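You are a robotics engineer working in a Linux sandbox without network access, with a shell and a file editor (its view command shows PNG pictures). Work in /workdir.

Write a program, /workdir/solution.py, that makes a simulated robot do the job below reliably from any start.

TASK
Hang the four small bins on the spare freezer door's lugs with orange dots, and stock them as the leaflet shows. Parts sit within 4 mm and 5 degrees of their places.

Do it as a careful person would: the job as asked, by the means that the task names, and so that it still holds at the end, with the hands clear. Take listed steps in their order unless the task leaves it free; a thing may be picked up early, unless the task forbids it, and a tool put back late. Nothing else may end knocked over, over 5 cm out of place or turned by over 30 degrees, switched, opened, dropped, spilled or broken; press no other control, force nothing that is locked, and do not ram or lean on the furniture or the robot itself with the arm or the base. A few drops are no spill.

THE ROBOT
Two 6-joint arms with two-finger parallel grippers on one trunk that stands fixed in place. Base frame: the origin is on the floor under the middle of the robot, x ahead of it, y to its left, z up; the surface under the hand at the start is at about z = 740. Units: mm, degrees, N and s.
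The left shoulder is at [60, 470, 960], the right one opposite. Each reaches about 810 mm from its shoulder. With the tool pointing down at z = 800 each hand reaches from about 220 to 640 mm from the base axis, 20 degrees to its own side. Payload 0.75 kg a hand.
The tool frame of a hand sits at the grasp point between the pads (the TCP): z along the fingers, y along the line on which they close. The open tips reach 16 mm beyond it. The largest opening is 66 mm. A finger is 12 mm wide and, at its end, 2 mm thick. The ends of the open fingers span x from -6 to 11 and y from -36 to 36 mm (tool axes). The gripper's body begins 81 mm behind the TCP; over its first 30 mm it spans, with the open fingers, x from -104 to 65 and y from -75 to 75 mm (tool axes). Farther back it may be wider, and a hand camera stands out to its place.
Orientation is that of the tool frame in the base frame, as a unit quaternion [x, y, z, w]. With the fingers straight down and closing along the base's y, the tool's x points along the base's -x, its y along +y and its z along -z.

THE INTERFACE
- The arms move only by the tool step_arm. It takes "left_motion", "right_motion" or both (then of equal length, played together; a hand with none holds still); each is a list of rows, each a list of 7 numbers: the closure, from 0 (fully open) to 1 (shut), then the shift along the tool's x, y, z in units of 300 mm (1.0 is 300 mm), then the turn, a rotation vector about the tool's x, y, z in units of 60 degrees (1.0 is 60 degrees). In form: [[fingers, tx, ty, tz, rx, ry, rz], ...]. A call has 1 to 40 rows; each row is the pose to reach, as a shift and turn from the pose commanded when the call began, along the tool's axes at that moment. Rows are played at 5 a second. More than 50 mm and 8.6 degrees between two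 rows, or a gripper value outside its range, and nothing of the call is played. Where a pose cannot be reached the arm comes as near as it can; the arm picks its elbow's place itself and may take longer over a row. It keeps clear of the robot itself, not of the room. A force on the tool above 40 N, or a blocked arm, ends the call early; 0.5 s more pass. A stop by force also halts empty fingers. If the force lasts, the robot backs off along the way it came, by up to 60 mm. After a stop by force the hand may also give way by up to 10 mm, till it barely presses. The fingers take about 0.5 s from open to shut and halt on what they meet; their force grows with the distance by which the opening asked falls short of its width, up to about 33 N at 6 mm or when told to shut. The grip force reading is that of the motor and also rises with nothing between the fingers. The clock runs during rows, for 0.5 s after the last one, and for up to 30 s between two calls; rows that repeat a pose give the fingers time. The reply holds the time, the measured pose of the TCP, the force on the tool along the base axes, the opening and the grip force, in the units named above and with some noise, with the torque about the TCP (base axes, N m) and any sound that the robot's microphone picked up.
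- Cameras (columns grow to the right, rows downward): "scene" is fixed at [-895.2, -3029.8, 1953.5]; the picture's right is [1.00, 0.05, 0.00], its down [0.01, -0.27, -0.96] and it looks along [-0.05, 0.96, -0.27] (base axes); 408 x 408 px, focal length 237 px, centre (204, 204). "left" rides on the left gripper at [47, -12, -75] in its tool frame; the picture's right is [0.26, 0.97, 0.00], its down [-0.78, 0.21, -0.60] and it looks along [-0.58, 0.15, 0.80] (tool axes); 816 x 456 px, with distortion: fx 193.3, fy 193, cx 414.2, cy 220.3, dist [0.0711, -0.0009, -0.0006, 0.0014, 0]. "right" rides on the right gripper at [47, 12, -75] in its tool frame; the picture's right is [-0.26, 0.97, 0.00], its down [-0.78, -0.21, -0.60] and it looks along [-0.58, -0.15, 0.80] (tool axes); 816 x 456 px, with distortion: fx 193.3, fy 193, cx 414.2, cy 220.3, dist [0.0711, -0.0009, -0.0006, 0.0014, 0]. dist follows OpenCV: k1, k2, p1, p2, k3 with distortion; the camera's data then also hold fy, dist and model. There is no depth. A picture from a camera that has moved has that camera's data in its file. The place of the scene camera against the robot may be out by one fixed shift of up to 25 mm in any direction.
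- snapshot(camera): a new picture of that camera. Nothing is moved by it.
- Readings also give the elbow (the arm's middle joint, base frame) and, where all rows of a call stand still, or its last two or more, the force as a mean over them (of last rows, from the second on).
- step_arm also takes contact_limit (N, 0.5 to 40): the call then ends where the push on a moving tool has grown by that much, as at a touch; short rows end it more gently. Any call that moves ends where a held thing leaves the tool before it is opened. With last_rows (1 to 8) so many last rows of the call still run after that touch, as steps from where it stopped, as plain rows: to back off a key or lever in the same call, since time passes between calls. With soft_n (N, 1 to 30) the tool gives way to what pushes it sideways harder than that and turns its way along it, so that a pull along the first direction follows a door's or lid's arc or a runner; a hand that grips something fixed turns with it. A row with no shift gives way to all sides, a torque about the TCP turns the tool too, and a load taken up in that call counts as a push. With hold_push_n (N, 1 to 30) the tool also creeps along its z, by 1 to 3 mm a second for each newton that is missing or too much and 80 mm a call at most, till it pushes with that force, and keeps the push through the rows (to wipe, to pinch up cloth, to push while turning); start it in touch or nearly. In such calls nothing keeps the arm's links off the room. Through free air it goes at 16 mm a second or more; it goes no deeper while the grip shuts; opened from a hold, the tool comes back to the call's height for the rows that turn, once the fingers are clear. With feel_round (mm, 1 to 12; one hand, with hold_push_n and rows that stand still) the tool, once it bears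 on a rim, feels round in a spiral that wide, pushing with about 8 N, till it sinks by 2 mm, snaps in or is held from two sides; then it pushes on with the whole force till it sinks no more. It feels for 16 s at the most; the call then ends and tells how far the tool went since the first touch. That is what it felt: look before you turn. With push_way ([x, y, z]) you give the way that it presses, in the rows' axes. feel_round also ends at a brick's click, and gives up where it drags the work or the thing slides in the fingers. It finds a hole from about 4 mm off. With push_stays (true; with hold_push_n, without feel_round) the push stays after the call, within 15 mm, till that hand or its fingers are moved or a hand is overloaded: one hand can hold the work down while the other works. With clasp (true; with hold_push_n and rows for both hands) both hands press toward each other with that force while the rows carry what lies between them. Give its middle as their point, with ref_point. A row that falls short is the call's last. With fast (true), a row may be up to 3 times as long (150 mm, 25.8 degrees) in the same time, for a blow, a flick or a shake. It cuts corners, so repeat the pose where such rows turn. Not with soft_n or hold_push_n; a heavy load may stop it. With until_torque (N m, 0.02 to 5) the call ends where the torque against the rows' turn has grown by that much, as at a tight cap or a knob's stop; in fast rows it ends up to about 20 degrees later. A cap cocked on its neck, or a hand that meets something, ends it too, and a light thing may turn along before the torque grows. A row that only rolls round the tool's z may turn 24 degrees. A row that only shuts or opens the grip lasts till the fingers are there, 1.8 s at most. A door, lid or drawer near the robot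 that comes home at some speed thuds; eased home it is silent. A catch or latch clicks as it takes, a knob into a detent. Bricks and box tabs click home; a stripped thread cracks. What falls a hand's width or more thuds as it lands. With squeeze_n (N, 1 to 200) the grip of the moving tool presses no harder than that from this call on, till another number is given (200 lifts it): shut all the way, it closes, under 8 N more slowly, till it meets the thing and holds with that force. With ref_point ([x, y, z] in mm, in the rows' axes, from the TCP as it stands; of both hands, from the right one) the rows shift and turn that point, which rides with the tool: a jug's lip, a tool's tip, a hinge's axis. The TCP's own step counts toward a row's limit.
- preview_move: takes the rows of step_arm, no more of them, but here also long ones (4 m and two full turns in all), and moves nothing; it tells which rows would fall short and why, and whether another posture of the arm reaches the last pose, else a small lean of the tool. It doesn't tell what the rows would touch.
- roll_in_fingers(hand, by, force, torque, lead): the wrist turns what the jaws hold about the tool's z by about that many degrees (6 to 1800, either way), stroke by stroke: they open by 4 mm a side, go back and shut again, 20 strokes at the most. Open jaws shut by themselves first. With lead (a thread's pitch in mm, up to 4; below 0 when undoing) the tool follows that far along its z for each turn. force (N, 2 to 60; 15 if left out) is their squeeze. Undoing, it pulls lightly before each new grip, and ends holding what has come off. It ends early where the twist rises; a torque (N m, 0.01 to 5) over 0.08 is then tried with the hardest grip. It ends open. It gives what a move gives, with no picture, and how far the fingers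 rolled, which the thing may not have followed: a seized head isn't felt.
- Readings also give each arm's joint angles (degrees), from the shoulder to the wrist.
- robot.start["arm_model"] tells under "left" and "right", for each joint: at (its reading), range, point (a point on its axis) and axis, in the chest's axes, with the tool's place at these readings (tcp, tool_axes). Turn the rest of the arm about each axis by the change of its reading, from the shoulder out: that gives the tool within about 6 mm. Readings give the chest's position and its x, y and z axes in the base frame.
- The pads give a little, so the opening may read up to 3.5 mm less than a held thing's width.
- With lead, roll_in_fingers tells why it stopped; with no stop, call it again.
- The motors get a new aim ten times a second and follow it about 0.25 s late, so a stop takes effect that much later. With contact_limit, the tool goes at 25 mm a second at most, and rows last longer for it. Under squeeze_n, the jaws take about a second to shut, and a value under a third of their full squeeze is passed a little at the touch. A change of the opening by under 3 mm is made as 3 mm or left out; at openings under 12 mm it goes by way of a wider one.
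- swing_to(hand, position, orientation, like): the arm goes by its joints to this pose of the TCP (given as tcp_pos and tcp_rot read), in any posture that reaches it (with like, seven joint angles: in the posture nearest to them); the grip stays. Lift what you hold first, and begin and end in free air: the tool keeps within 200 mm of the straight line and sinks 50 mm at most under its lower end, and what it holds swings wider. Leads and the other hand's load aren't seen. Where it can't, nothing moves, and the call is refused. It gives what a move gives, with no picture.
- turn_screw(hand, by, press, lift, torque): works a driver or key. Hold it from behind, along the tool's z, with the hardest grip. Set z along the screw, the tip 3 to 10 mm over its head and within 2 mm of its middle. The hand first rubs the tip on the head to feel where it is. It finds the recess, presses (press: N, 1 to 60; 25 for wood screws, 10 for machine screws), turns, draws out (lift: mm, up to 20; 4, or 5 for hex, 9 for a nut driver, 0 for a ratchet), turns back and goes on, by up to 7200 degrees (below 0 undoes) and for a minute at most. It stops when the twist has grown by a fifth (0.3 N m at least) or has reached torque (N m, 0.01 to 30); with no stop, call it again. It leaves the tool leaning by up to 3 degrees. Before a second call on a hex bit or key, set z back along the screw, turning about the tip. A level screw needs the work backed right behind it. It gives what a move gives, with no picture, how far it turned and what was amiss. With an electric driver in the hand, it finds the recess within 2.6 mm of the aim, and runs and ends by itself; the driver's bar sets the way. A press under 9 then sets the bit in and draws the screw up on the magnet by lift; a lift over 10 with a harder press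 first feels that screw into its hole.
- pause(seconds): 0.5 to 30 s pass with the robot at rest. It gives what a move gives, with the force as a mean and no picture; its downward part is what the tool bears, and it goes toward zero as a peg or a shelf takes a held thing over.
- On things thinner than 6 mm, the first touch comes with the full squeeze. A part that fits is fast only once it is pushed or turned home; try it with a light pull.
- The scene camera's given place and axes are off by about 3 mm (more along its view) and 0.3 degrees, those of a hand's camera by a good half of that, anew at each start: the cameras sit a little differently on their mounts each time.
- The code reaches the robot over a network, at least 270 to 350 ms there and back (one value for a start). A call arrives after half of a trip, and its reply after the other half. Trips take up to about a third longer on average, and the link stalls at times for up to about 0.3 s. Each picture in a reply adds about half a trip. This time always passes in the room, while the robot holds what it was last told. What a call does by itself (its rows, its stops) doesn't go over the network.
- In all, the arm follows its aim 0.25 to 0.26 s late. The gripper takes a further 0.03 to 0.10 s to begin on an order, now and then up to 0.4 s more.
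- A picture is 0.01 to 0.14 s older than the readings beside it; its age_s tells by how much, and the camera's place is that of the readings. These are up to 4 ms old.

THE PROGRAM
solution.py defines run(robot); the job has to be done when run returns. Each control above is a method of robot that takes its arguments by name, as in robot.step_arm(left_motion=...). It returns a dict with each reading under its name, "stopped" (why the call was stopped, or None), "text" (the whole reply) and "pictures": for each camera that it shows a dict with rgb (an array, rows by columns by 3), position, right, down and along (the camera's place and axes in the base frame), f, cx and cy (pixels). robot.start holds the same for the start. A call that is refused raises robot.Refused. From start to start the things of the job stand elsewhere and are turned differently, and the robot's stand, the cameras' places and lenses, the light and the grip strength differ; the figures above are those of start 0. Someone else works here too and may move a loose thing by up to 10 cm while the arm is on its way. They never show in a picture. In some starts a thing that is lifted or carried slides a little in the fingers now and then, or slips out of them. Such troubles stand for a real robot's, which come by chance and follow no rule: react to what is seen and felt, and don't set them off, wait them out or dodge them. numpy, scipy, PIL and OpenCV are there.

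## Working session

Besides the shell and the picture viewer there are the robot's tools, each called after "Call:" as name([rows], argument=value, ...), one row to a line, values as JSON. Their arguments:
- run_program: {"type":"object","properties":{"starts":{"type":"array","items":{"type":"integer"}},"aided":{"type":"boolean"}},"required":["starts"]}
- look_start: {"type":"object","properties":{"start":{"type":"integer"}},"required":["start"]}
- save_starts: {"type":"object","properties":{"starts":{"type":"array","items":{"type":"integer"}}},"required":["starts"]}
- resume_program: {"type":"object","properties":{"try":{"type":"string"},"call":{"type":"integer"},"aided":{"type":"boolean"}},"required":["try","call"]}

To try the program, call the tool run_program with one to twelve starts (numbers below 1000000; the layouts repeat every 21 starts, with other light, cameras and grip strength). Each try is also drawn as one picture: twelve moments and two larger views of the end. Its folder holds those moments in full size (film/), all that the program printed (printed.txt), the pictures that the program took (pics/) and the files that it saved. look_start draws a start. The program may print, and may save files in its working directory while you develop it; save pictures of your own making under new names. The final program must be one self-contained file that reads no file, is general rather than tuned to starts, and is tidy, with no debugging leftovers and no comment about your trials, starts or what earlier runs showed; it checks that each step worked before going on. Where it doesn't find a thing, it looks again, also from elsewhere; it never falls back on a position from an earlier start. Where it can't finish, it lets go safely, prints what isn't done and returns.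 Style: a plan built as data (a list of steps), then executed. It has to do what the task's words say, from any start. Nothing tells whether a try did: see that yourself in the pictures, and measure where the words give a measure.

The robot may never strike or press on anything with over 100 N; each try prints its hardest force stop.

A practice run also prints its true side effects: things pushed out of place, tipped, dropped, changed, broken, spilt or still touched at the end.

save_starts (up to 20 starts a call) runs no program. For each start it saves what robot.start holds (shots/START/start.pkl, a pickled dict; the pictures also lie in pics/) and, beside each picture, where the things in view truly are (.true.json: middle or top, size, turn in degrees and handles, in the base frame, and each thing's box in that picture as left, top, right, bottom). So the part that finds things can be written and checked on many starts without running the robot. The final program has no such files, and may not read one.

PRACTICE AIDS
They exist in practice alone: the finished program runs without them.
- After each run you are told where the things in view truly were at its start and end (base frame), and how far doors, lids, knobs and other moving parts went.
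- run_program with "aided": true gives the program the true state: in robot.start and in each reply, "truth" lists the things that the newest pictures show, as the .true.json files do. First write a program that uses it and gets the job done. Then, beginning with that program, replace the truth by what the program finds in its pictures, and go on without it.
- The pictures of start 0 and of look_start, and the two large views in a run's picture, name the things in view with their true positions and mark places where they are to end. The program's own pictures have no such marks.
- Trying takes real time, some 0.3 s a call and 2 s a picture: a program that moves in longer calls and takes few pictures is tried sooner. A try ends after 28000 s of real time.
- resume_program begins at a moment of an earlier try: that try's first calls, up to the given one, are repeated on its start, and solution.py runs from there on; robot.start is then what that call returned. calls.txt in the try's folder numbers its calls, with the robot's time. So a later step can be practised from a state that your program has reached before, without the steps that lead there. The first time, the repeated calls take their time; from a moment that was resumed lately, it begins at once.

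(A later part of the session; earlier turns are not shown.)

```bash
cd /workdir; ls; wc -l src/*.py dev/*.py; cat src/g_arm.py
```

```text
dev
pics
runs
shots
solution.py
src
src_v6
start0
   123 src/a_geo.py
   105 src/b_solid.py
   129 src/c_shape.py
   144 src/d_view.py
   132 src/e_cal.py
   121 src/f_fit.py
   284 src/g_arm.py
   106 src/h_grasp.py
   473 src/i_job.py
   110 dev/a_geo_old.py
    24 dev/arm0.py
    20 dev/ba1.py
    48 dev/ba2.py
    29 dev/base.py
     7 dev/build.py
    26 dev/cam.py
     9 dev/d9.py
    18 dev/e1.py
    13 dev/e2.py
    14 dev/e3.py
     7 dev/e4.py
     7 dev/ed.py
    19 dev/ex1.py
    10 dev/ex10.py
    23 dev/ex11.py
    12 dev/ex12.py
    29 dev/ex2.py
    25 dev/ex3.py
    15 dev/ex4.py
    19 dev/ex5.py
    12 dev/ex6.py
    12 dev/ex7.py
     7 dev/ex8.py
     8 dev/ex9.py
    10 dev/f1.py
    18 dev/f2.py
    26 dev/fake.py
    11 dev/fing.py
     6 dev/full.py
    32 dev/g1.py
    25 dev/g2.py
    41 dev/k1.py
    45 dev/k2.py
    23 dev/k3.py
    41 dev/k4.py
    39 dev/k5.py
     9 dev/k6.py
     8 dev/k7.py
    46 dev/kin.py
    11 dev/leaf.py
    17 dev/leaf2.py
    12 dev/mont.py
    22 dev/mv.py
    37 dev/p1.py
     9 dev/p10.py
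    22 dev/p2.py
    17 dev/p4.py
    18 dev/p5.py
     9 dev/p6.py
    18 dev/p7.py
    24 dev/p8.py
    17 dev/p9.py
    10 dev/q.py
    12 dev/q2.py
    19 dev/r1.py
    27 dev/r2.py
    11 dev/recal.py
    20 dev/rect1.py
    19 dev/rv.py
    23 dev/s1.py
   113 dev/spy.py
     9 dev/sv.py
    16 dev/t1.py
    21 dev/t10.py
    36 dev/t11.py
    11 dev/t12.py
    18 dev/t2.py
    47 dev/t3.py
    14 dev/t4.py
    19 dev/t5.py
    11 dev/t6.py
    10 dev/t7.py
     8 dev/t8.py
    20 dev/t9.py
    30 dev/truepose.py
    10 dev/z1.py
     8 dev/z2.py
     6 dev/z3.py
    11 dev/z4.py
    12 dev/z5.py
  3324 total
from f_fit import *

# ------------------------------------------------------------------ motion

LINK_MASSES = np.array([0.8, 0.8, 0.32, 0.41, 0.12, 0.6])    # kg
LINK_MIDDLES = [(0, 0, 0), (20, 0, 220), (0, 0, 105), (0, 0, 50), (0, 0, 40), (0, 0, 85)]
SAG = np.array([0, 0.17, 0.19, 0.9, 0.5, 0])                 # degrees for each N m
FRICTION = np.array([0.25, 0, 0.4, 0.2, 0.13, 0.25])         # degrees
LOAD_FRICTION = np.array([0, 0.09, 0, 0, 0, 0])              # degrees for each N m
AMPLE = 12.0                                                 # mm of room beyond which more is no better
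JUMP = np.array([0.2, 0.2, 0.25, 0.4, 0.4, 0.4])             # degrees, the least that a joint moves


def gravity_torques(hand, joints):
    frames = chain(hand, joints)[:6]
    middles = np.array([apply(frame, middle) for frame, middle in zip(frames, LINK_MIDDLES)])
    torques = []
    for k, (frame, axis) in enumerate(zip(frames, JOINT_AXES)):
        moment = np.cross(LINK_MASSES[k:] @ (middles[k:] - frame[:3, 3]), [0, 0, -9.81e-3])
        torques.append(moment @ (frame[:3, 2] * MIRROR[hand] if axis == "z" else frame[:3, 1]))
    return np.array(torques)


def roomy(hand, joints):
    """Whether a posture is far from the joints' limits and has the wrist well before the shoulder."""
    frames = chain(hand, joints)
    ahead = (frames[4][:3, 3] - SHOULDER[hand]) @ frames[0][:3, 0]
    return joint_room(joints) > 3 and joints[2] > 35 and ahead > 110


def joint_line(a, b, step):
    count = max(1, int(np.ceil(np.abs(b - a).max() / step)))
    return a + np.linspace(0, 1, count + 1)[1:, None] * (b - a)


class Arm:
    """One arm, driven so that its true tool, not its command, gets where it is sent."""

    def __init__(self, robot, hand):
        self.robot, self.hand = robot, hand
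        self.note(robot.start)
        self.calibration = Calibration(hand, self.read_tool, robot.start["pictures"][hand])
        self.closure, self.command = 0.0, None
        self.bias, self.drag = np.zeros(6), np.zeros(6)    # learnt changes to sag and friction
        self.held, self.hold = None, None    # the thing in the hand, and its pose in the tool's frame
        self.grasp, self.trail = None, []    # the last grasp, and the postures since it was in free air

    def note(self, reply):
        self.read_tool = shift(reply[f"{self.hand}_tcp_pos"])
        self.read_tool[:3, :3] = Rotation.from_quat(reply[f"{self.hand}_tcp_rot"]).as_matrix()
        self.joints = inverse(self.hand, self.read_tool)
        if np.isnan(self.joints).any():
            self.joints = np.delete(reply[f"{self.hand}_joint angles"], 2)
        self.opening = reply[f"{self.hand}_grip_width"]

    @property
    def tool(self):
        return self.calibration.tool(self.joints)

    def look(self):
        picture = self.robot.snapshot(camera=self.hand)["pictures"][self.hand]
        view = View(picture, self.calibration, self.opening)
        self.joints = view.joints
        return view

    def lead(self, joints, way):
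        """The command that brings the joints here against sag and friction, moving the given way."""
        torques = gravity_torques(self.hand, joints)
        friction = FRICTION + LOAD_FRICTION * abs(torques) + self.drag
        return joints + way * friction - SAG * torques + self.bias

    def take_over(self):
        """Make the commanded pose a known one."""
        command = self.lead(self.joints, 0)
        pose = forward(self.hand, command)
        self.note(self.robot.swing_to(
            hand=self.hand, position=pose[:3, 3].tolist(), like=np.insert(command, 2, 0).tolist(),
            orientation=Rotation.from_matrix(pose[:3, :3]).as_quat().tolist()))
        self.command = command

    def send(self, commands, **options):
        """Play commanded joint angles, one set to a row."""
        for first in range(0, len(commands), 40):
            part = commands[first:first + 40]
            steps = inv(forward(self.hand, self.command)) @ forward(self.hand, np.array(part))
            rows = [[self.closure] + (untwist(step) / np.repeat([300, 60], 3)).tolist() for step in steps]
            reply = self.robot.step_arm(**{f"{self.hand}_motion": rows}, **options)
            self.note(reply)
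            self.command = part[-1]
            astray = abs(np.delete(reply[f"{self.hand}_joint angles"], 2) - self.command).max() > 12
            if reply["stopped"] or astray:
                self.command = None
                raise Trouble(f"the {self.hand} arm was stopped: {reply['stopped'] or 'it left its path'}")

    def follow(self, path, speed, free=True):
        """Follow a path of joint angles at so many mm a row; in free air, learn what it fell short."""
        if self.command is None:
            self.take_over()
        last, way, commands = self.joints, np.zeros(6), [self.command]
        for joints in path:
            way = np.clip(way + (joints - last) / 0.1, -1, 1)
            commands += list(joint_line(commands[-1], self.lead(joints, way), 0.5))
            last = joints
        tools = forward(self.hand, np.array(commands))
        steps = np.array([untwist(step) for step in inv(tools[:-1]) @ tools[1:]])
        lengths = np.max([norm(steps[:, :3], axis=1), 5.5 * norm(steps[:, 3:], axis=1),
                          5 * abs(np.diff(commands, axis=0)).max(axis=1)], axis=0)
        reached = np.r_[0, np.cumsum(lengths + 1e-6)]
        count = int(reached[-1] / speed) + (4 if reached[-1] > 3 * speed else 2)
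        rates = np.minimum(np.minimum(np.arange(count), np.arange(count)[::-1]) + 1, 3)
        marks = np.cumsum(rates) / rates.sum() * reached[-1]
        rows = np.transpose([np.interp(marks, reached, angles) for angles in np.transpose(commands)])
        self.send(list(rows) + [rows[-1]] * 2 + [self.lead(last, 0)])
        if free:
            short = np.clip(last - self.joints, -0.6, 0.6)
            self.bias = np.clip(self.bias + 0.5 * short * abs(way), -0.9, 0.9)
            self.drag = np.clip(self.drag + 0.15 * short * way, -0.5 * FRICTION - 0.1, 0.5)

    def line(self, start, goal, step=8.0):
        """Joint angles along a straight way of the tool; None if it leaves the arm's range."""
        move = untwist(inv(start) @ goal)
        count = int(max(norm(move[:3]), 4 * norm(move[3:])) / step) + 1
        path = self.calibration.joints(start @ np.array([twist(move * k / count) for k in range(count + 1)]))
        if joint_room(path[1:]).min() > -5 and abs(np.diff(path, axis=0)).max() < 3 * step:
            return path[1:]
        return None

    def glide(self, *goals, speed=10.0, free=True):
        """Go straight from goal to goal."""
        lines = [self.line(start, goal) for start, goal in zip((self.tool,) + goals, goals)]
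        if any(line is None for line in lines):
            raise Trouble(f"the {self.hand} arm cannot go straight to its goal")
        self.trail += [self.joints] + list(np.vstack(lines))[:-1]
        self.follow(np.vstack(lines), speed, free)

    def withdraw(self, goal, speed):
        """Go straight to a goal from which there is no need to back out."""
        try:
            self.glide(goal, speed=speed)
        finally:
            self.trail = []

    def retrace(self):
        """Back out along the way by which the hand has glided in."""
        trail, self.trail = self.trail, []
        if trail:
            self.follow(trail[::-1], 8, free=False)

    def settle(self, goal, point=(0, 0, 0), tolerance=1.0, heights=0.3, tries=6):
        """Bring a point of the tool to its goal. Joints move in jumps, so as few as can be are moved."""
        weights = np.array([1, 1, heights, 0.5, 0.5, 0.5])    # for each mm along x, y, z and each degree

        def miss(joints):
            tool = self.calibration.tool(joints)
            return weights * np.r_[apply(tool, point) - apply(goal, point), untwist(inv(goal) @ tool)[3:]]

        def correction(chosen):
            step = np.zeros(6)
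            step[list(chosen)] = np.linalg.lstsq(rates[:, chosen], -now, rcond=0.01)[0]
            too_fine = np.maximum(JUMP - abs(step), 0)[list(chosen)] * norm(rates[:, chosen], axis=0)
            return np.sum((now + rates @ step) ** 2) + np.sum(0.2 + too_fine ** 2), list(step)

        for _ in range(tries):
            now = miss(self.joints)
            if norm(now) < tolerance:
                break
            if norm(now) > 25:
                raise Trouble(f"the {self.hand} arm is far from its goal")
            rates = np.transpose([miss(self.joints + step) - now for step in np.eye(6)])
            _, step = min(correction(chosen) for count in range(1, 7)
                          for chosen in itertools.combinations(range(6), count))
            self.follow([self.joints + step], 10)
        return norm(miss(self.joints))

    def grip(self, opening, squeeze=200, rows=3):
        """Set the fingers to an opening, or shut them on a thing."""
        if self.command is None:
            self.take_over()
        self.closure = 1 - opening / FULL_OPENING
        self.send([self.command] * rows, squeeze_n=squeeze)

    def grips(self, shape):
        """Whether the shut fingers stand as far apart as the shape holds them."""
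        return shape.width[0] < self.opening < shape.width[1]

    def clearance(self, path, solids, skin, far=60.0):
        """Least distance of the forearm, and of points that ride with the tool, from the solids."""
        frames = self.calibration.frames(np.atleast_2d(path))
        far = least_gap(apply(frames[3], FOREARM_SKIN), solids, far)
        return least_gap(apply(frames[6], skin), solids, far)

    def easiest(self, runs, costs, solids, opening, least):
        """Value and index of the best of several runs of tool poses, each with its tightest first.

        The value is the room (mm) that the hand has, less the cost and less for joints near their limits.
        """
        paths = self.calibration.joints(runs)
        limits = joint_room(paths).min(axis=1)
        costs = costs + 0.04 * np.maximum(14 - limits, 0) ** 2
        best, skin = (-np.inf, None), hand_skin(opening)
        for k in np.argsort(costs):
            needed = max(least, best[0] + costs[k])
            if (limits[k] >= 0 and needed < AMPLE
                    and least_gap(apply(runs[k, 0], skin), solids, needed + 0.1) > needed):
                room = self.clearance(paths[k], solids, skin, AMPLE)
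                if room > least:
                    best = max(best, (room - 1.5 * max(4 - room, 0) - costs[k], k), key=lambda pair: pair[0])
        return best

    def skin(self):
        """Points on the hand and on what it holds, in the tool's frame."""
        load = [apply(self.hold, self.held.shape.skin)] if self.held else []
        return np.vstack([hand_skin(self.opening)] + load)

    def rise(self, solids, heights=range(0, 121, 15)):
        """Go straight up until the hand, with what it holds, is well clear of the solids."""
        best, tool, skin = (-np.inf, None), self.tool, self.skin()
        for height in heights:
            path = self.line(tool, shift(0, 0, height) @ tool)
            room = -np.inf if path is None else self.clearance(path[-1], solids, skin, 24)
            if room < best[0] - 3:
                break
            if room > best[0] + 2:
                best = (room, path if height else None)
        if best[1] is not None:
            self.follow(best[1], 12)

    def vias(self, start, goal):
        """Postures above, behind and beside the direct way between two postures."""
        for share, back, aside, up in itertools.product(
                (0, 0.33, 0.67, 1), (0, 45, 100, 170), (0, -80, 80), (0, 50, 110, 180)):
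            direct = start + share * (goal - start)
            joints = self.calibration.joints(shift(-back, aside, up) @ self.calibration.tool(direct))
            if joint_room(joints) > -99 and (back or up):
                yield np.r_[joints[:3], direct[3:]]
                if not aside and abs(joints - direct).max() < 50:
                    yield joints

    def route(self, goal, solids, margin):
        """The shortest path of joint angles to the goal that keeps off the solids, or None."""
        start, skin = self.joints, self.skin()
        ends = [self.clearance(joints, solids, skin) - 2 for joints in (start, goal)]

        def is_open(a, b):
            path = joint_line(a, b, 1.5)
            needed = np.min([np.full(len(path), margin)] + [
                gap + margin / 45 * abs(path - end).max(axis=1) for gap, end in zip(ends, (start, goal))], axis=0)
            needed = 2 * (needed // 2)
            return all(self.clearance(path[needed == gap], solids, skin, gap + 1) > gap for gap in np.unique(needed))

        if is_open(start, goal):
            return joint_line(start, goal, 4)
        nodes = np.array([start, goal] + [via for via in self.vias(start, goal) if roomy(self.hand, via)
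                                          and self.clearance(via, solids, skin, margin + 6) > margin + 5])
        lengths = norm((nodes[:, None] - nodes) * [1, 1, 1, 0.5, 0.5, 0.3], axis=2) + 3
        lengths[0, 1], checked = np.inf, set()
        for _ in range(150):
            _, before = dijkstra(lengths, indices=0, return_predecessors=True)
            stops = [1]
            while stops[0] > 0:
                stops.insert(0, before[stops[0]])
            if stops[0] < 0:
                return None
            for a, b in zip(stops, stops[1:]):
                if (a, b) not in checked and not is_open(nodes[a], nodes[b]):
                    near = [norm(nodes - nodes[end], axis=1) < (12 if end > 1 else 1) for end in (a, b)]
                    lengths[np.ix_(*near)] += 25
                    lengths[a, b] = np.inf
                    break
                checked.add((a, b))
            else:
                return np.vstack([joint_line(nodes[a], nodes[b], 4) for a, b in zip(stops, stops[1:])])

    def travel(self, goal, solids):
        """Go to a pose round the solids; the tighter the way, the slower."""
        joints = self.calibration.joints(goal)
        if joint_room(joints) < -5:
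            raise Trouble(f"the {self.hand} arm cannot reach its goal")
        self.trail = []
        for margin in 24, 14, 8:
            path = self.route(joints, solids, margin)
            if path is not None:
                return self.follow(path, margin if self.held else 1.3 * margin)
        raise Trouble(f"the {self.hand} arm finds no free way")
```

```bash
cd /workdir; cat src/h_grasp.py
```

```text
from g_arm import *

# ------------------------------------------------------------------ grasps

# The tool's pose on a thing as it is taken and once it is lifted, the openings to come and to go with,
# and how much room (mm) another grasp may have more before it is preferred.
Grasp = collections.namedtuple("Grasp", "pose lifted coming going cost")
# The poses through which a thing goes, where it comes to rest when let go, and the cost of that way.
Way = collections.namedtuple("Way", "poses rest cost")

BACK_OFF = shift(0, 0, -50)
LEAVING = np.array([shift(0, 0, -12), shift(0, 0, -25), BACK_OFF])
BIN_DEPTH = 1.5       # of a hung bin's origin in the door
HOOK_HEIGHT = 44.0    # of the lugs' middle over a hung bin's underside
FLOOR = 5.0           # of the goods over that underside
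RAISED = 21.5         # from where it hangs, a bin's hooks pass between the lugs
DROOP = 1.0           # degrees by which a bin hangs from its one wall
MOST_COCK = 15        # degrees between a pack and the fingers that a shallow grip keeps
PANEL = 42.0          # from the middle of a bin's floor to the door's panel
RIM = (-36.4, 53.5)   # the inner side and the top of the front rim, from the middle of a bin's floor


def bin_grasps():
    """By a side wall, between the hook and the rounded front corner."""
    for side, pitch, roll in itertools.product((1, -1), range(35, 70, 5), (0, 180)):
        tool = aim((0, side * 86.8, 80), 0, pitch, roll)
        tool = shift(-0.5 - apply(tool, FINGER[0].corners)[:, 0].max(), 0, 0) @ tool
        while FINGER[0].gap(apply(inv(tool), (-30, 0, 60)) * [1, 0, 1] + [0, 6, 0]) > 1:
            tool = shift(0, 0, -0.25) @ tool
        drooped = shift(tool[:3, 3]) @ turn("x", -DROOP * side) @ shift(-tool[:3, 3]) @ tool
        yield Grasp(tool, drooped, 24, 12.5, 0.15 * (pitch - 35) + 2 * (roll == 0))


def can_grasps():
    """Near the top: only the thin ends of the fingers fit between the cans in a bin."""
    for height, pitch, roll in itertools.product((76, 85, 93), range(0, 75, 5), (0, 180)):
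        tool = aim((0, 0, height), 0, pitch, roll) @ shift(-3.5, 0, -9)
        yield Grasp(tool, tool, FULL_OPENING, 56, 0.02 * pitch + 1.5 * (roll > 0) + 0.012 * (height - 76) ** 2)


def pack_grip(shape, cock, bite, lean, offset, roll):
    """Tool pose and width across a pack's thin side, cocked by so many degrees, the far pad biting so deep.

    A cocked hand leans back from the pack, which the arms need to reach the door. The shallower
    the bite, the more of that lean the grip keeps.
    """
    depth, _, height = shape.size
    turned = turn("y", 180 - cock) @ turn("x", lean) @ turn("z", roll)
    lowest = min(apply(turned, [(-2, 0, 16), (9, 0, 16)]), key=lambda corner: corner[2])
    below = depth * np.tan(np.radians(cock)) + bite
    across = turn("y", -cock)[:3, 0]
    width = across @ [depth, 0, below]
    return shift([-depth / 2, offset, height - below] + across * width / 2 - lowest) @ turned, width


def pack_grasps(shape, bites, offsets=(0,), step=5):
    leans = np.arange(-60, 61, step)
    for (cock, bite), lean, offset, roll in itertools.product(bites, leans, offsets, (90, -90)):
        tool, width = pack_grip(shape, cock, bite, lean, offset, roll)
        lifted, _ = pack_grip(shape, min(cock, MOST_COCK), bite, lean, offset, roll)
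        yield Grasp(tool, lifted, min(width + 20, FULL_OPENING), shape.size[0] + 16,
                    0.02 * abs(lean) + 0.12 * abs(offset) + 30 / bite - 1)


CARRYING = {BIN: list(bin_grasps()), CAN: list(can_grasps()),
            CARTON: list(pack_grasps(CARTON, [(16, 6.5)], (-10, -5, 0, 5, 10), 2.5)),
            BOX: list(pack_grasps(BOX, [(9, 11), (13, 8.5), (16, 6.5)], step=2.5))}
PASSING = {**CARRYING, **{shape: list(pack_grasps(shape, [(0, 28), (0, 15)], step=10)) for shape in (CARTON, BOX)}}
NUDGING = {BIN: [grasp._replace(coming=grasp.going) for grasp in CARRYING[BIN]],
           CAN: [grasp._replace(coming=grasp.going) for grasp in CARRYING[CAN] if grasp.pose[2, 2] < -0.5]}


def twins(shape, pose):
    """The poses at which a shape looks as it does at this one."""
    return pose @ turn("z", np.arange(0, 360, shape.symmetry or 5))


def ways_in(shape, place):
    """Ways into a place on the door. A pack goes in tilted and stands up when it is let go."""
    if shape is BIN:
        stations = ((-50, RAISED), (-24, RAISED), (0, RAISED), (0, 0))
        return [Way([place @ shift(x, 0, z) for x, z in stations], place, 0)]
    if shape is CAN:
        stations = ((-60, 104), (0, 104), (0, 62), (0, 0))
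        return [Way([place @ shift(x, 0, z) @ twin for x, z in stations], place, 0) for twin in twins(CAN, np.eye(4))]
    ways, (half, _, middle) = [], shape.size / 2
    for tilt in (0, 4, 8, *range(10, 23)):
        slide = apply(turn("y", -tilt), (half, 0, middle))[2] - middle - 0.8    # about as far as its middle falls
        edge = max(-half - slide, RIM[0] + RIM[1] * np.tan(np.radians(tilt)))
        excess = edge + half + slide
        stations = ((RIM[0] - 33, RIM[1] + 18, tilt + 6), (RIM[0] + 12, RIM[1] + 11, tilt + 6), (edge, 0, tilt))
        ways.append(Way([place @ shift(x, 0, z) @ turn("y", -angle) @ shift(half, 0, 0) for x, z, angle in stations],
                        place @ shift(excess, 0, 0), 0.15 * tilt + excess * min(1.5 * excess, 4)))
    return ways


def ways_down(shape, pose):
    return [Way([twin @ shift(0, 0, 30), twin], twin, 0) for twin in twins(shape, pose)]


def tipping_tools(shape):
    """Tool poses on a pack at which the shut fingertips touch its front, just under its top."""
    for heading, pitch, roll in itertools.product(range(-45, 46, 15), (45, 60, 75), (90, -90)):
        tool = aim((0, 0, 0), heading, pitch, roll)
        tip = max(apply(tool, hand_skin(0)), key=lambda point: point[0])
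        yield shift([-shape.size[0] / 2, 0, shape.size[2] - 8] - tip) @ tool
```

```bash
cd /workdir; cat src/i_job.py
```

```text
from h_grasp import *

# --------------------------------------------------------------------- job

# Tool poses (x, y, z, heading, pitch, roll) that show the door's dots from many sides, and the table.
DOOR_LOOKS = {
    "left": [(380, 310, 970, 10, 25, 5), (390, 260, 1090, -55, 45, -85), (430, 240, 1110, -55, 30, -80),
             (450, 290, 990, -70, 30, -70), (440, 30, 1010, 5, 20, 50), (350, 30, 1040, -20, 20, 5),
             (300, 110, 1010, 0, 40, -15), (370, 120, 1090, 5, 70, 85), (500, 110, 960, 10, 60, 20)],
    "right": [(380, -120, 1030, 20, 30, 15), (320, -70, 980, -10, 25, -5), (400, 0, 1090, 25, 40, 35),
              (360, 100, 1080, 45, 40, 15), (460, -20, 1010, 45, 40, -25), (430, 10, 1090, 50, 30, 70),
              (400, -60, 1080, 55, 20, 60), (440, -120, 1030, 85, 25, 80), (420, -200, 1000, 60, 55, 90)]}
TABLE_LOOKS = {
    "left": [(330, 170, 1000, -20, 20, 0), (420, 370, 990, -45, 30, -10), (320, 390, 990, -20, 20, 0)],
    "right": [(310, -30, 960, 20, 30, 0), (440, -150, 970, 55, 30, 20), (370, -170, 1040, 40, 20, 30),
              (280, -170, 1000, 40, 30, 15)]}
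SIDESTEPS = [(0, 0, 0), (-20, 90, 30), (-20, -90, 30)]    # of all looks, while something is not found
PARKED = {"left": aim((300, 470, 1130), 0, 0), "right": aim((300, -470, 1130), 0, 0)}
FURNITURE = [block((330, 1000), (-900, 900), (690, TABLE + 14)), block((-200, 200), (-600, 600), (600, 850))]
UNSEEN = [block((590, 800), (-200, 450), (700, 1240)), block((300, 900), (-900, 1000), (700, TABLE + 135))]

# How far a thing may be from where it is thought to be: mm along and degrees about its own axes.
ON_TABLE = (6, 6, 0.7, 0.01, 0.01, 6)
ON_DOOR = (6, 5, 2, 0.7, 1.5, 5)
AT_FINGERS = (2, 2, 0.7, 0.3, 0.3, 2)
IN_HAND = {BIN: (1.5, 0.3, 1, 0.05, 4, 0.7), CAN: (2, 0.5, 3, 2, 5, 2),
           CARTON: (0.8, 1.5, 2, 3, 4, 1), BOX: (0.8, 1.5, 2, 3, 4, 1)}
TOLERANCE = 3.2   # mm and degrees off its place from which on a thing is put right
ALLOWED = 4.0     # and those which the task allows
TRIES = 8

Move = collections.namedtuple("Move", "value arm thing pose grasp")
NO_MOVE = Move(-np.inf, None, None, None, None)
DETOUR = 5.0    # mm of room that setting a thing down on the way must gain


class Job:
    """What is known of the table and the door, and the skills that change them."""

    def __init__(self, robot, plan):
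        self.wanted = collections.Counter(step.shape for step in plan)
        self.troubles = (Trouble, robot.Refused)
        self.arms = [Arm(robot, hand) for hand in ("left", "right")]
        self.door, self.levels, self.things = None, None, []
        self.span, self.vacated = (np.inf, -np.inf), []
        self.sure = False    # whether all things are where they are thought to be

    # ---- the room

    def screens(self, but=None):
        """The solids that may hide a thing."""
        return ([solid.moved(self.door) for solid in DOOR_BODY]
                + [solid for thing in self.things if thing is not but and thing.shape is not BIN
                   for solid in thing.solids])

    def obstacles(self, arm, but=None):
        """The solids to keep off. Beyond the span of the job's things, clutter is assumed."""
        if not self.things:
            return FURNITURE + UNSEEN
        clutter = [block((330, 1000), ys, (TABLE, TABLE + height)) for margin, height in ((17, 78), (45, 135))
                   for ys in ((-900, self.span[0] - margin), (self.span[1] + margin, 1000))]
        return (FURNITURE + clutter + [solid.moved(self.door) for solid in DOOR_BODY + DOOR_PARTS]
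                + [solid for thing in self.things if thing not in (but, arm.held) for solid in thing.solids])

    def leave(self, arm, goal):
        """Take an empty hand to a pose high over the table."""
        solids = self.obstacles(arm)
        if arm.tool[2, 3] < TABLE + 180:
            arm.rise(solids + UNSEEN[1:])
        arm.travel(goal, solids)

    def take_turn(self, arm=None):
        """Park the arms but this one."""
        for other in self.arms:
            if other is not arm and norm(other.tool[:3, 3] - PARKED[other.hand][:3, 3]) > 40:
                self.leave(other, PARKED[other.hand])

    def tour(self, arm, looks, sidestep):
        """Pictures from those of the looks that are free."""
        self.take_turn(arm)
        arm.grip(0)
        views = []
        for look in looks:
            goal = aim(np.add(look[:3], sidestep), *look[3:])
            joints = arm.calibration.joints(goal)
            if joint_room(joints) > 0 and arm.clearance(joints, self.obstacles(arm), arm.skin()) > 12:
                self.leave(arm, goal)
                views.append(arm.look())
        return views

    def calibrate(self, arm):
        """Find the door, calibrate an arm on it, and return the pictures taken."""
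        views = []
        for sidestep in SIDESTEPS:
            views += self.tour(arm, DOOR_LOOKS[arm.hand] + TABLE_LOOKS[arm.hand], sidestep)
            with contextlib.suppress(Trouble):
                self.door, self.levels = arm.calibration.settle(views, self.door)
                return views
        raise Trouble(f"the {arm.hand} camera does not find the door's orange dots")

    def survey(self):
        self.find([view for arm in self.arms for view in self.calibrate(arm)])

    def find(self, views):
        """Find the loose things anew in the pictures."""
        before, self.things = self.things, [thing for thing in self.things if thing.step]
        for shape, count in (self.wanted - collections.Counter(thing.shape for thing in self.things)).items():
            poses = [thing.pose for thing in before if thing.shape is shape and not thing.step]
            poses = [pose for pose in poses if pose[2, 3] < TABLE + 8]
            poses += guesses(shape, views, self.screens(), count + 5)
            fits = [Fit(shape, pose, best_views(views, apply(pose, shape.coat[:, :3]), self.screens()),
                        (8, 8, 3, 0.01, 0.01, 8), self.screens()) for pose in poses]
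            for fit in sorted(fits, key=lambda fit: -fit.edges * fit.colour):
                others = [solid for thing in self.things for solid in thing.solids]
                inner = apply(fit.pose, shape.skin - 1.5 * unit(shape.skin - shape.middle[:3, 3]))
                if count and fit.edges > 0.6 and least_gap(inner, others) > -0.7:
                    self.things.append(Thing(shape, fit.pose))
                    count -= 1
        for thing in self.things:
            ys = apply(thing.pose, thing.shape.skin)[:, 1]
            self.span = min(self.span[0], ys.min()), max(self.span[1], ys.max())
        self.sure = len(self.things) == self.wanted.total()

    def review(self):
        """Look over the table again, from more and more places until all things are found."""
        views = []
        for sidestep in SIDESTEPS:
            views += [view for arm in self.arms for view in self.tour(arm, TABLE_LOOKS[arm.hand], sidestep)]
            self.find(views)
            if self.sure:
                return
        self.sure = True

    def measure(self, arm, thing, spread, view=None, least=0.45):
        """Look at a thing from where the arm is, note its pose, and return how far that has changed."""
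        view, shape, pivot = view or arm.look(), thing.shape, None
        if thing is arm.held:
            thing.pose, shape = view.tool @ arm.hold, shape.gripped
            pivot = thing.pose @ shift(apply(inv(arm.hold), PADS))
        spread = np.multiply(spread, [1] * 5 + [bool(shape.symmetry) or 0.01])
        fit = Fit(shape, thing.pose, [view], spread, self.screens(thing), pivot)
        if fit.edges < 0.6:
            wider = Fit(shape, thing.pose, [view], 2.5 * spread, self.screens(thing), pivot)
            fit = wider if wider.edges > fit.edges + 0.1 else fit
        if fit.edges < least:
            raise Trouble(f"the {shape.name} is not where it should be")
        change, thing.pose = shape.apart(thing.pose, fit.pose), fit.pose
        if thing is arm.held:
            arm.hold = inv(view.tool) @ fit.pose
        return change

    # ---- choosing

    def best_way(self, arm, solids, hold, opening, ways):
        """The value of the roomiest way for a thing held so, and that way."""
        tools = np.array([way.poses[::-1] for way in ways]) @ inv(hold)
        value, index = arm.easiest(np.concatenate([tools, tools[:, :1] @ LEAVING], axis=1),
                                   np.array([way.cost for way in ways]), solids, opening, -3 if arm.held else 0)
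        return value, None if index is None else ways[index]

    def endings(self, thing, grasps, ways):
        """The arms and grasps with which a thing can go one of the ways, best first."""
        found = []
        for arm in self.arms:
            solids = self.obstacles(arm, thing)
            for grasp in grasps[thing.shape]:
                value, way = self.best_way(arm, solids, inv(grasp.lifted), grasp.going, ways)
                if way:
                    found.append((value - grasp.cost, arm, grasp, way))
        return sorted(found, key=lambda ending: -ending[0])

    def best_move(self, thing, pose, endings):
        """The best way to take a thing from a pose so that one of the endings follows."""
        best, poses = NO_MOVE, twins(thing.shape, pose)
        solids = {arm: self.obstacles(arm, thing) for arm in self.arms}
        lift, least = (0, -0.5) if thing.step else (25, 2.5)
        for value, arm, grasp, way in endings:
            if value <= best.value:
                break
            tools = poses @ grasp.pose
            swing = abs(arm.calibration.joints(tools) - arm.calibration.joints(way.poses[0] @ grasp.pose))
            ease, index = arm.easiest(np.stack([tools, tools @ BACK_OFF, shift(0, 0, lift) @ tools], axis=1),
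                                      0.012 * np.nansum(swing, axis=1), solids[arm], grasp.coming, least)
            if value + 0.8 * (ease - AMPLE) > best.value:
                best = Move(value + 0.8 * (ease - AMPLE), arm, thing, poses[index], grasp)
        return best

    def staging_poses(self, thing):
        """Free poses on the flat ground that things have left, between two of them or at one."""
        spots = [pose[:3, 3] for pose in self.vacated]
        spots = [(a + b) / 2 for a, b in itertools.combinations_with_replacement(spots, 2)
                 if norm(a - b) < 120 and abs(a[2] - b[2]) < 2 and (thing.shape is CAN or a is not b)]
        others = [solid for other in self.things if other is not thing for solid in other.solids]
        poses = [shift(spot) @ turn("z", heading) for spot in spots
                 for heading in ((0, -20, 20, -40, -60) if thing.shape.symmetry else (0,))]
        return [pose for pose in poses if least_gap(apply(pose, thing.shape.skin), others) > 12]

    def choose(self, things, ways):
        """A move of one of the things toward its place, and the ways for that move.

        A thing that is awkward to take straight there is first set down where it is easier to take.
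        """
        endings = self.endings(things[0], CARRYING, ways)
        best = max((self.best_move(thing, thing.pose, endings) for thing in things), key=lambda move: move.value), ways
        worth = best[0].value
        for thing in things if endings and worth < endings[0][0] - DETOUR else ():
            onward = [self.best_move(thing, pose, endings) for pose in self.staging_poses(thing)]
            for later in sorted(onward, key=lambda move: -move.value):
                if later.value - DETOUR <= worth:
                    break
                down = ways_down(thing.shape, later.pose)
                move = self.best_move(thing, thing.pose, self.endings(thing, PASSING, down))
                if min(later.value - DETOUR, move.value) > worth:
                    best, worth = (move, down), min(later.value - DETOUR, move.value)
        if best[0] is NO_MOVE:
            raise Trouble(f"no arm can bring a {things[0].shape.name} to its place")
        return best

    # ---- handling

    def pick(self, move, lift):
        arm, thing, grasp = move.arm, move.thing, move.grasp
        self.take_turn(arm)
        thing.pose, arm.grasp = move.pose, grasp
        arm.grip(grasp.coming)
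        arm.travel(thing.pose @ grasp.pose @ BACK_OFF, self.obstacles(arm))
        if self.measure(arm, thing, ON_DOOR if thing.step else ON_TABLE) > 8:
            raise Trouble(f"the {thing.shape.name} has moved")
        arm.settle(thing.pose @ grasp.pose @ BACK_OFF, tolerance=2)
        arm.glide(thing.pose @ grasp.pose)
        if thing.shape is not BIN:
            with contextlib.suppress(Trouble):
                self.measure(arm, thing, AT_FINGERS)
        arm.settle(thing.pose @ grasp.pose, heights=0.7)
        arm.grip(0, thing.shape.squeeze, rows=7)
        if not arm.grips(thing.shape):
            raise Trouble(f"the fingers missed the {thing.shape.name}")
        if thing.shape is BIN:
            self.measure(arm, thing, AT_FINGERS)
        arm.held, arm.hold = thing, inv(arm.tool) @ thing.pose @ grasp.pose @ inv(grasp.lifted)
        if not thing.step:
            thing.home = thing.pose
            self.vacated.append(thing.pose)
        arm.withdraw(shift(0, 0, lift) @ arm.tool, 6)
        self.measure(arm, thing, IN_HAND[thing.shape])

    def way_for(self, arm, ways):
        """The best of the ways for the thing as it now sits in the hand."""
        _, way = self.best_way(arm, self.obstacles(arm), arm.hold, arm.grasp.going, ways)
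        if not way:
            raise Trouble(f"the {arm.held.shape.name} sits badly in the fingers")
        return way

    def carry(self, arm, ways):
        """Bring the held thing to the start of a way, and return that way."""
        arm.rise(self.obstacles(arm))
        for _ in range(3):
            way = self.way_for(arm, ways)
            arm.travel(way.poses[0] @ inv(arm.hold), self.obstacles(arm))
            if self.measure(arm, arm.held, IN_HAND[arm.held.shape]) < 3:
                return way
        raise Trouble(f"the {arm.held.shape.name} keeps sliding in the fingers")

    def steer(self, arm, pose, tolerance=1.0, speed=8):
        """Bring the held thing to a pose."""
        goal = pose @ inv(arm.hold)
        arm.glide(goal, speed=speed)
        arm.settle(goal, arm.hold[:3, 3], tolerance)

    def set_down(self, arm, way):
        for pose in way.poses[1:-1] + [shift(0, 0, 6) @ way.poses[-1]]:
            self.steer(arm, pose, 1.5)
        if arm.held.step:
            self.measure(arm, arm.held, IN_HAND[arm.held.shape])
        self.steer(arm, way.poses[-1], 0.9, speed=4)
        self.let_go(arm, way.rest)

    def hang(self, arm, place):
        """Lead the bin in by the corner that is held, feel for the rib, push it home and lower it."""
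        side = np.sign(inv(arm.hold)[1, 3])

        def pose(near, far, across=0.0, height=RAISED):
            yaw = np.degrees(np.arctan2(side * (far - near), 176))
            return place @ shift((near + far) / 2 + 36, side * across, height) @ turn("z", yaw) @ shift(-36, 0, 0)

        def push(*poses):
            arm.glide(*(pose @ inv(arm.hold) for pose in poses), speed=5, free=False)
            if (inv(poses[-1]) @ arm.tool @ arm.hold)[0, 3] < -8:
                raise Trouble("the bin catches on the door")

        self.steer(arm, pose(-39, -50, -3))
        push(pose(-26, -38, -3), pose(-26, -38, 3))
        push(pose(-20, -20, 2))
        push(pose(-5, -5))
        self.measure(arm, arm.held, IN_HAND[BIN])
        self.steer(arm, pose(-3, -3))
        push(pose(1.5, 2.5))
        push(pose(1.5, 2.5, 0, -2))
        self.let_go(arm, place)

    def let_go(self, arm, rest):
        thing = arm.held
        arm.grip(arm.grasp.going, rows=5)
        arm.held, thing.pose = None, rest
        arm.withdraw(arm.tool @ BACK_OFF, 8)
        view = arm.look()
        self.measure(arm, thing, ON_DOOR if thing.step else ON_TABLE, view)
        for other in self.things:
            if other is not thing and other.shape is thing.shape and norm(other.pose[:3, 3] - rest[:3, 3]) < 100:
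                with contextlib.suppress(Trouble):
                    self.measure(arm, other, AT_FINGERS, view, least=0.7)

    def clear_hands(self):
        """Back out of a trouble, and put what is held down on the table."""
        for arm in self.arms:
            if arm.held:
                arm.grip(0, arm.held.shape.squeeze, rows=7)
                arm.held.step = None
                arm.held = arm.held if arm.grips(arm.held.shape) else None
            if arm.trail and not arm.held and arm.grasp:
                arm.grip(arm.grasp.going)
            arm.retrace()
            if arm.held:
                thing = arm.held
                arm.rise(self.obstacles(arm))
                with contextlib.suppress(Trouble):
                    self.measure(arm, thing, IN_HAND[thing.shape])
                homes = [thing.home] + self.staging_poses(thing)[:12]
                way = self.way_for(arm, [way._replace(cost=3.0 * (home is not thing.home))
                                         for home in homes for way in ways_down(thing.shape, home)])
                arm.travel(way.poses[0] @ inv(arm.hold), self.obstacles(arm))
                self.set_down(arm, way)

    # ---- the steps

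    def place_of(self, step):
        column = DOT_SIDES[step.column].mean()
        height = LUG_HEIGHTS[self.levels[step.column][step.level]] - HOOK_HEIGHT
        place = self.door @ shift(BIN_DEPTH, column, height)
        if step.shape is BIN:
            return place
        holder = min((thing.pose for thing in self.things if thing.shape is BIN),
                     key=lambda pose: norm(pose[:3, 3] - place[:3, 3]))
        return place @ shift(0.5, step.across + np.clip(0.6 * (inv(place) @ holder)[1, 3], -1.5, 1.5), FLOOR)

    def bring(self, step):
        """Take a loose thing to the step's place, or nearer to it."""
        place = self.place_of(step)
        ways = ways_in(step.shape, place)
        loose = [thing for thing in self.things if thing.shape is step.shape and not thing.step]
        if not loose:
            raise Trouble(f"no loose {step.shape.name} is in sight")
        move, chosen = self.choose(loose, ways)
        self.pick(move, 25)
        way = self.carry(move.arm, chosen)
        move.thing.step = step if chosen is ways else None
        if move.thing.step and step.shape is BIN:
            self.hang(move.arm, place)
        else:
            self.set_down(move.arm, way)

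    def rock(self, thing):
        """Tip a pack that stands too deep toward the panel and let it fall back, which brings it forward."""
        place, tools = self.place_of(thing.step), np.array(list(tipping_tools(thing.shape)))

        def stations():
            excess = (inv(place) @ thing.pose @ thing.shape.middle)[0, 3]
            push = min(4 * excess, PANEL - thing.shape.size[0] / 2 - excess - 4)
            return thing.pose @ np.array([shift(x, 0, z) for x, z in ((push, 0), (push, 24), (-8, 0), (-35, 24))])

        _, index, arm = max(((*arm.easiest(stations() @ tools[:, None], 0, self.obstacles(arm, thing), 0, 3), arm)
                             for arm in self.arms), key=lambda choice: choice[0])
        if index is None:
            return False
        self.take_turn(arm)
        arm.grasp = None
        arm.grip(0)
        arm.travel(stations()[3] @ tools[index], self.obstacles(arm))
        self.measure(arm, thing, ON_DOOR)
        pushed, over, before, away = stations() @ tools[index]
        arm.glide(before)
        arm.settle(before, heights=1)
        arm.glide(pushed, speed=3)
        arm.glide(over)
        arm.withdraw(away, 10)
        self.measure(arm, thing, ON_DOOR)
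        return True

    def adjust(self, thing, least):
        """Put right a thing that is on the door, if a move of more than that value can."""
        place = self.place_of(thing.step)
        if thing.shape not in NUDGING:
            return (inv(place) @ thing.pose @ thing.shape.middle)[0, 3] > 2 and self.rock(thing)
        ways = [way._replace(poses=way.poses[-1:]) for way in ways_in(thing.shape, place)]
        move = self.best_move(thing, thing.pose, self.endings(thing, NUDGING, ways))
        if move.value <= least:
            return False
        if thing.shape is BIN:
            self.pick(move, RAISED + place[2, 3] - thing.pose[2, 3])
            self.hang(move.arm, place)
        else:
            self.pick(move, 5)
            self.set_down(move.arm, self.way_for(move.arm, ways))
        return True

    def error(self, step):
        """How far the step's thing was seen from its place, in mm or degrees; and that thing."""
        for thing in self.things:
            if thing.step is step:
                place = self.place_of(step)
                if step.shape is BIN:    # the ribs leave it no play to speak of
                    place = place @ shift(0, np.clip((inv(place) @ thing.pose)[1, 3], -4, 4), 0)
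                return step.shape.apart(thing.pose, place), thing
        return np.inf, None

    def perform(self, step):
        """Work on a step until a look shows that it is done."""
        for _ in range(TRIES):
            try:
                if not self.sure:
                    self.clear_hands()
                    self.review()
                error, thing = self.error(step)
                if not thing:
                    self.bring(step)
                elif error < TOLERANCE or not self.adjust(thing, -8 if error < ALLOWED else -np.inf):
                    break
            except self.troubles as trouble:
                print(f"To {step.words}: {trouble}.")
                self.sure = False
        if self.error(step)[0] > ALLOWED + 2:
            raise Trouble(f"could not {step.words}")

    def finish(self):
        """Leave both hands empty, open and clear."""
        with contextlib.suppress(*self.troubles):
            self.clear_hands()
        for arm in self.arms:
            if not arm.held:
                with contextlib.suppress(*self.troubles):
                    self.leave(arm, PARKED[arm.hand])
                    arm.grip(FULL_OPENING)


LEFT, RIGHT = LOWER, UPPER = 0, 1
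Step = collections.namedtuple("Step", "words shape column level across")
PLAN = [
    Step("hang the lower left bin", BIN, LEFT, LOWER, 0),
    Step("hang the lower right bin", BIN, RIGHT, LOWER, 0),
    Step("stand the left can in the lower left bin", CAN, LEFT, LOWER, 56.5),
    Step("stand the middle can in the lower left bin", CAN, LEFT, LOWER, 0),
    Step("stand the right can in the lower left bin", CAN, LEFT, LOWER, -56.5),
    Step("stand the left carton in the lower right bin", CARTON, RIGHT, LOWER, 42),
    Step("stand the right carton in the lower right bin", CARTON, RIGHT, LOWER, -42),
    Step("hang the upper left bin", BIN, LEFT, UPPER, 0),
    Step("hang the upper right bin", BIN, RIGHT, UPPER, 0),
    Step("stand the box in the upper left bin", BOX, LEFT, UPPER, 0),
]


def run(robot):
    job = Job(robot, PLAN)
    try:
        job.survey()
        for count, step in enumerate(PLAN):
            job.perform(step)
            for earlier in PLAN[:count]:
                job.perform(earlier)
    except job.troubles as trouble:
        print(f"Giving up: {trouble}.")
    job.finish()
    undone = [step.words for step in PLAN if job.error(step)[0] > ALLOWED]
    print("Not done: " + "; ".join(undone) + "." if undone else "All bins are hung and stocked.")
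```

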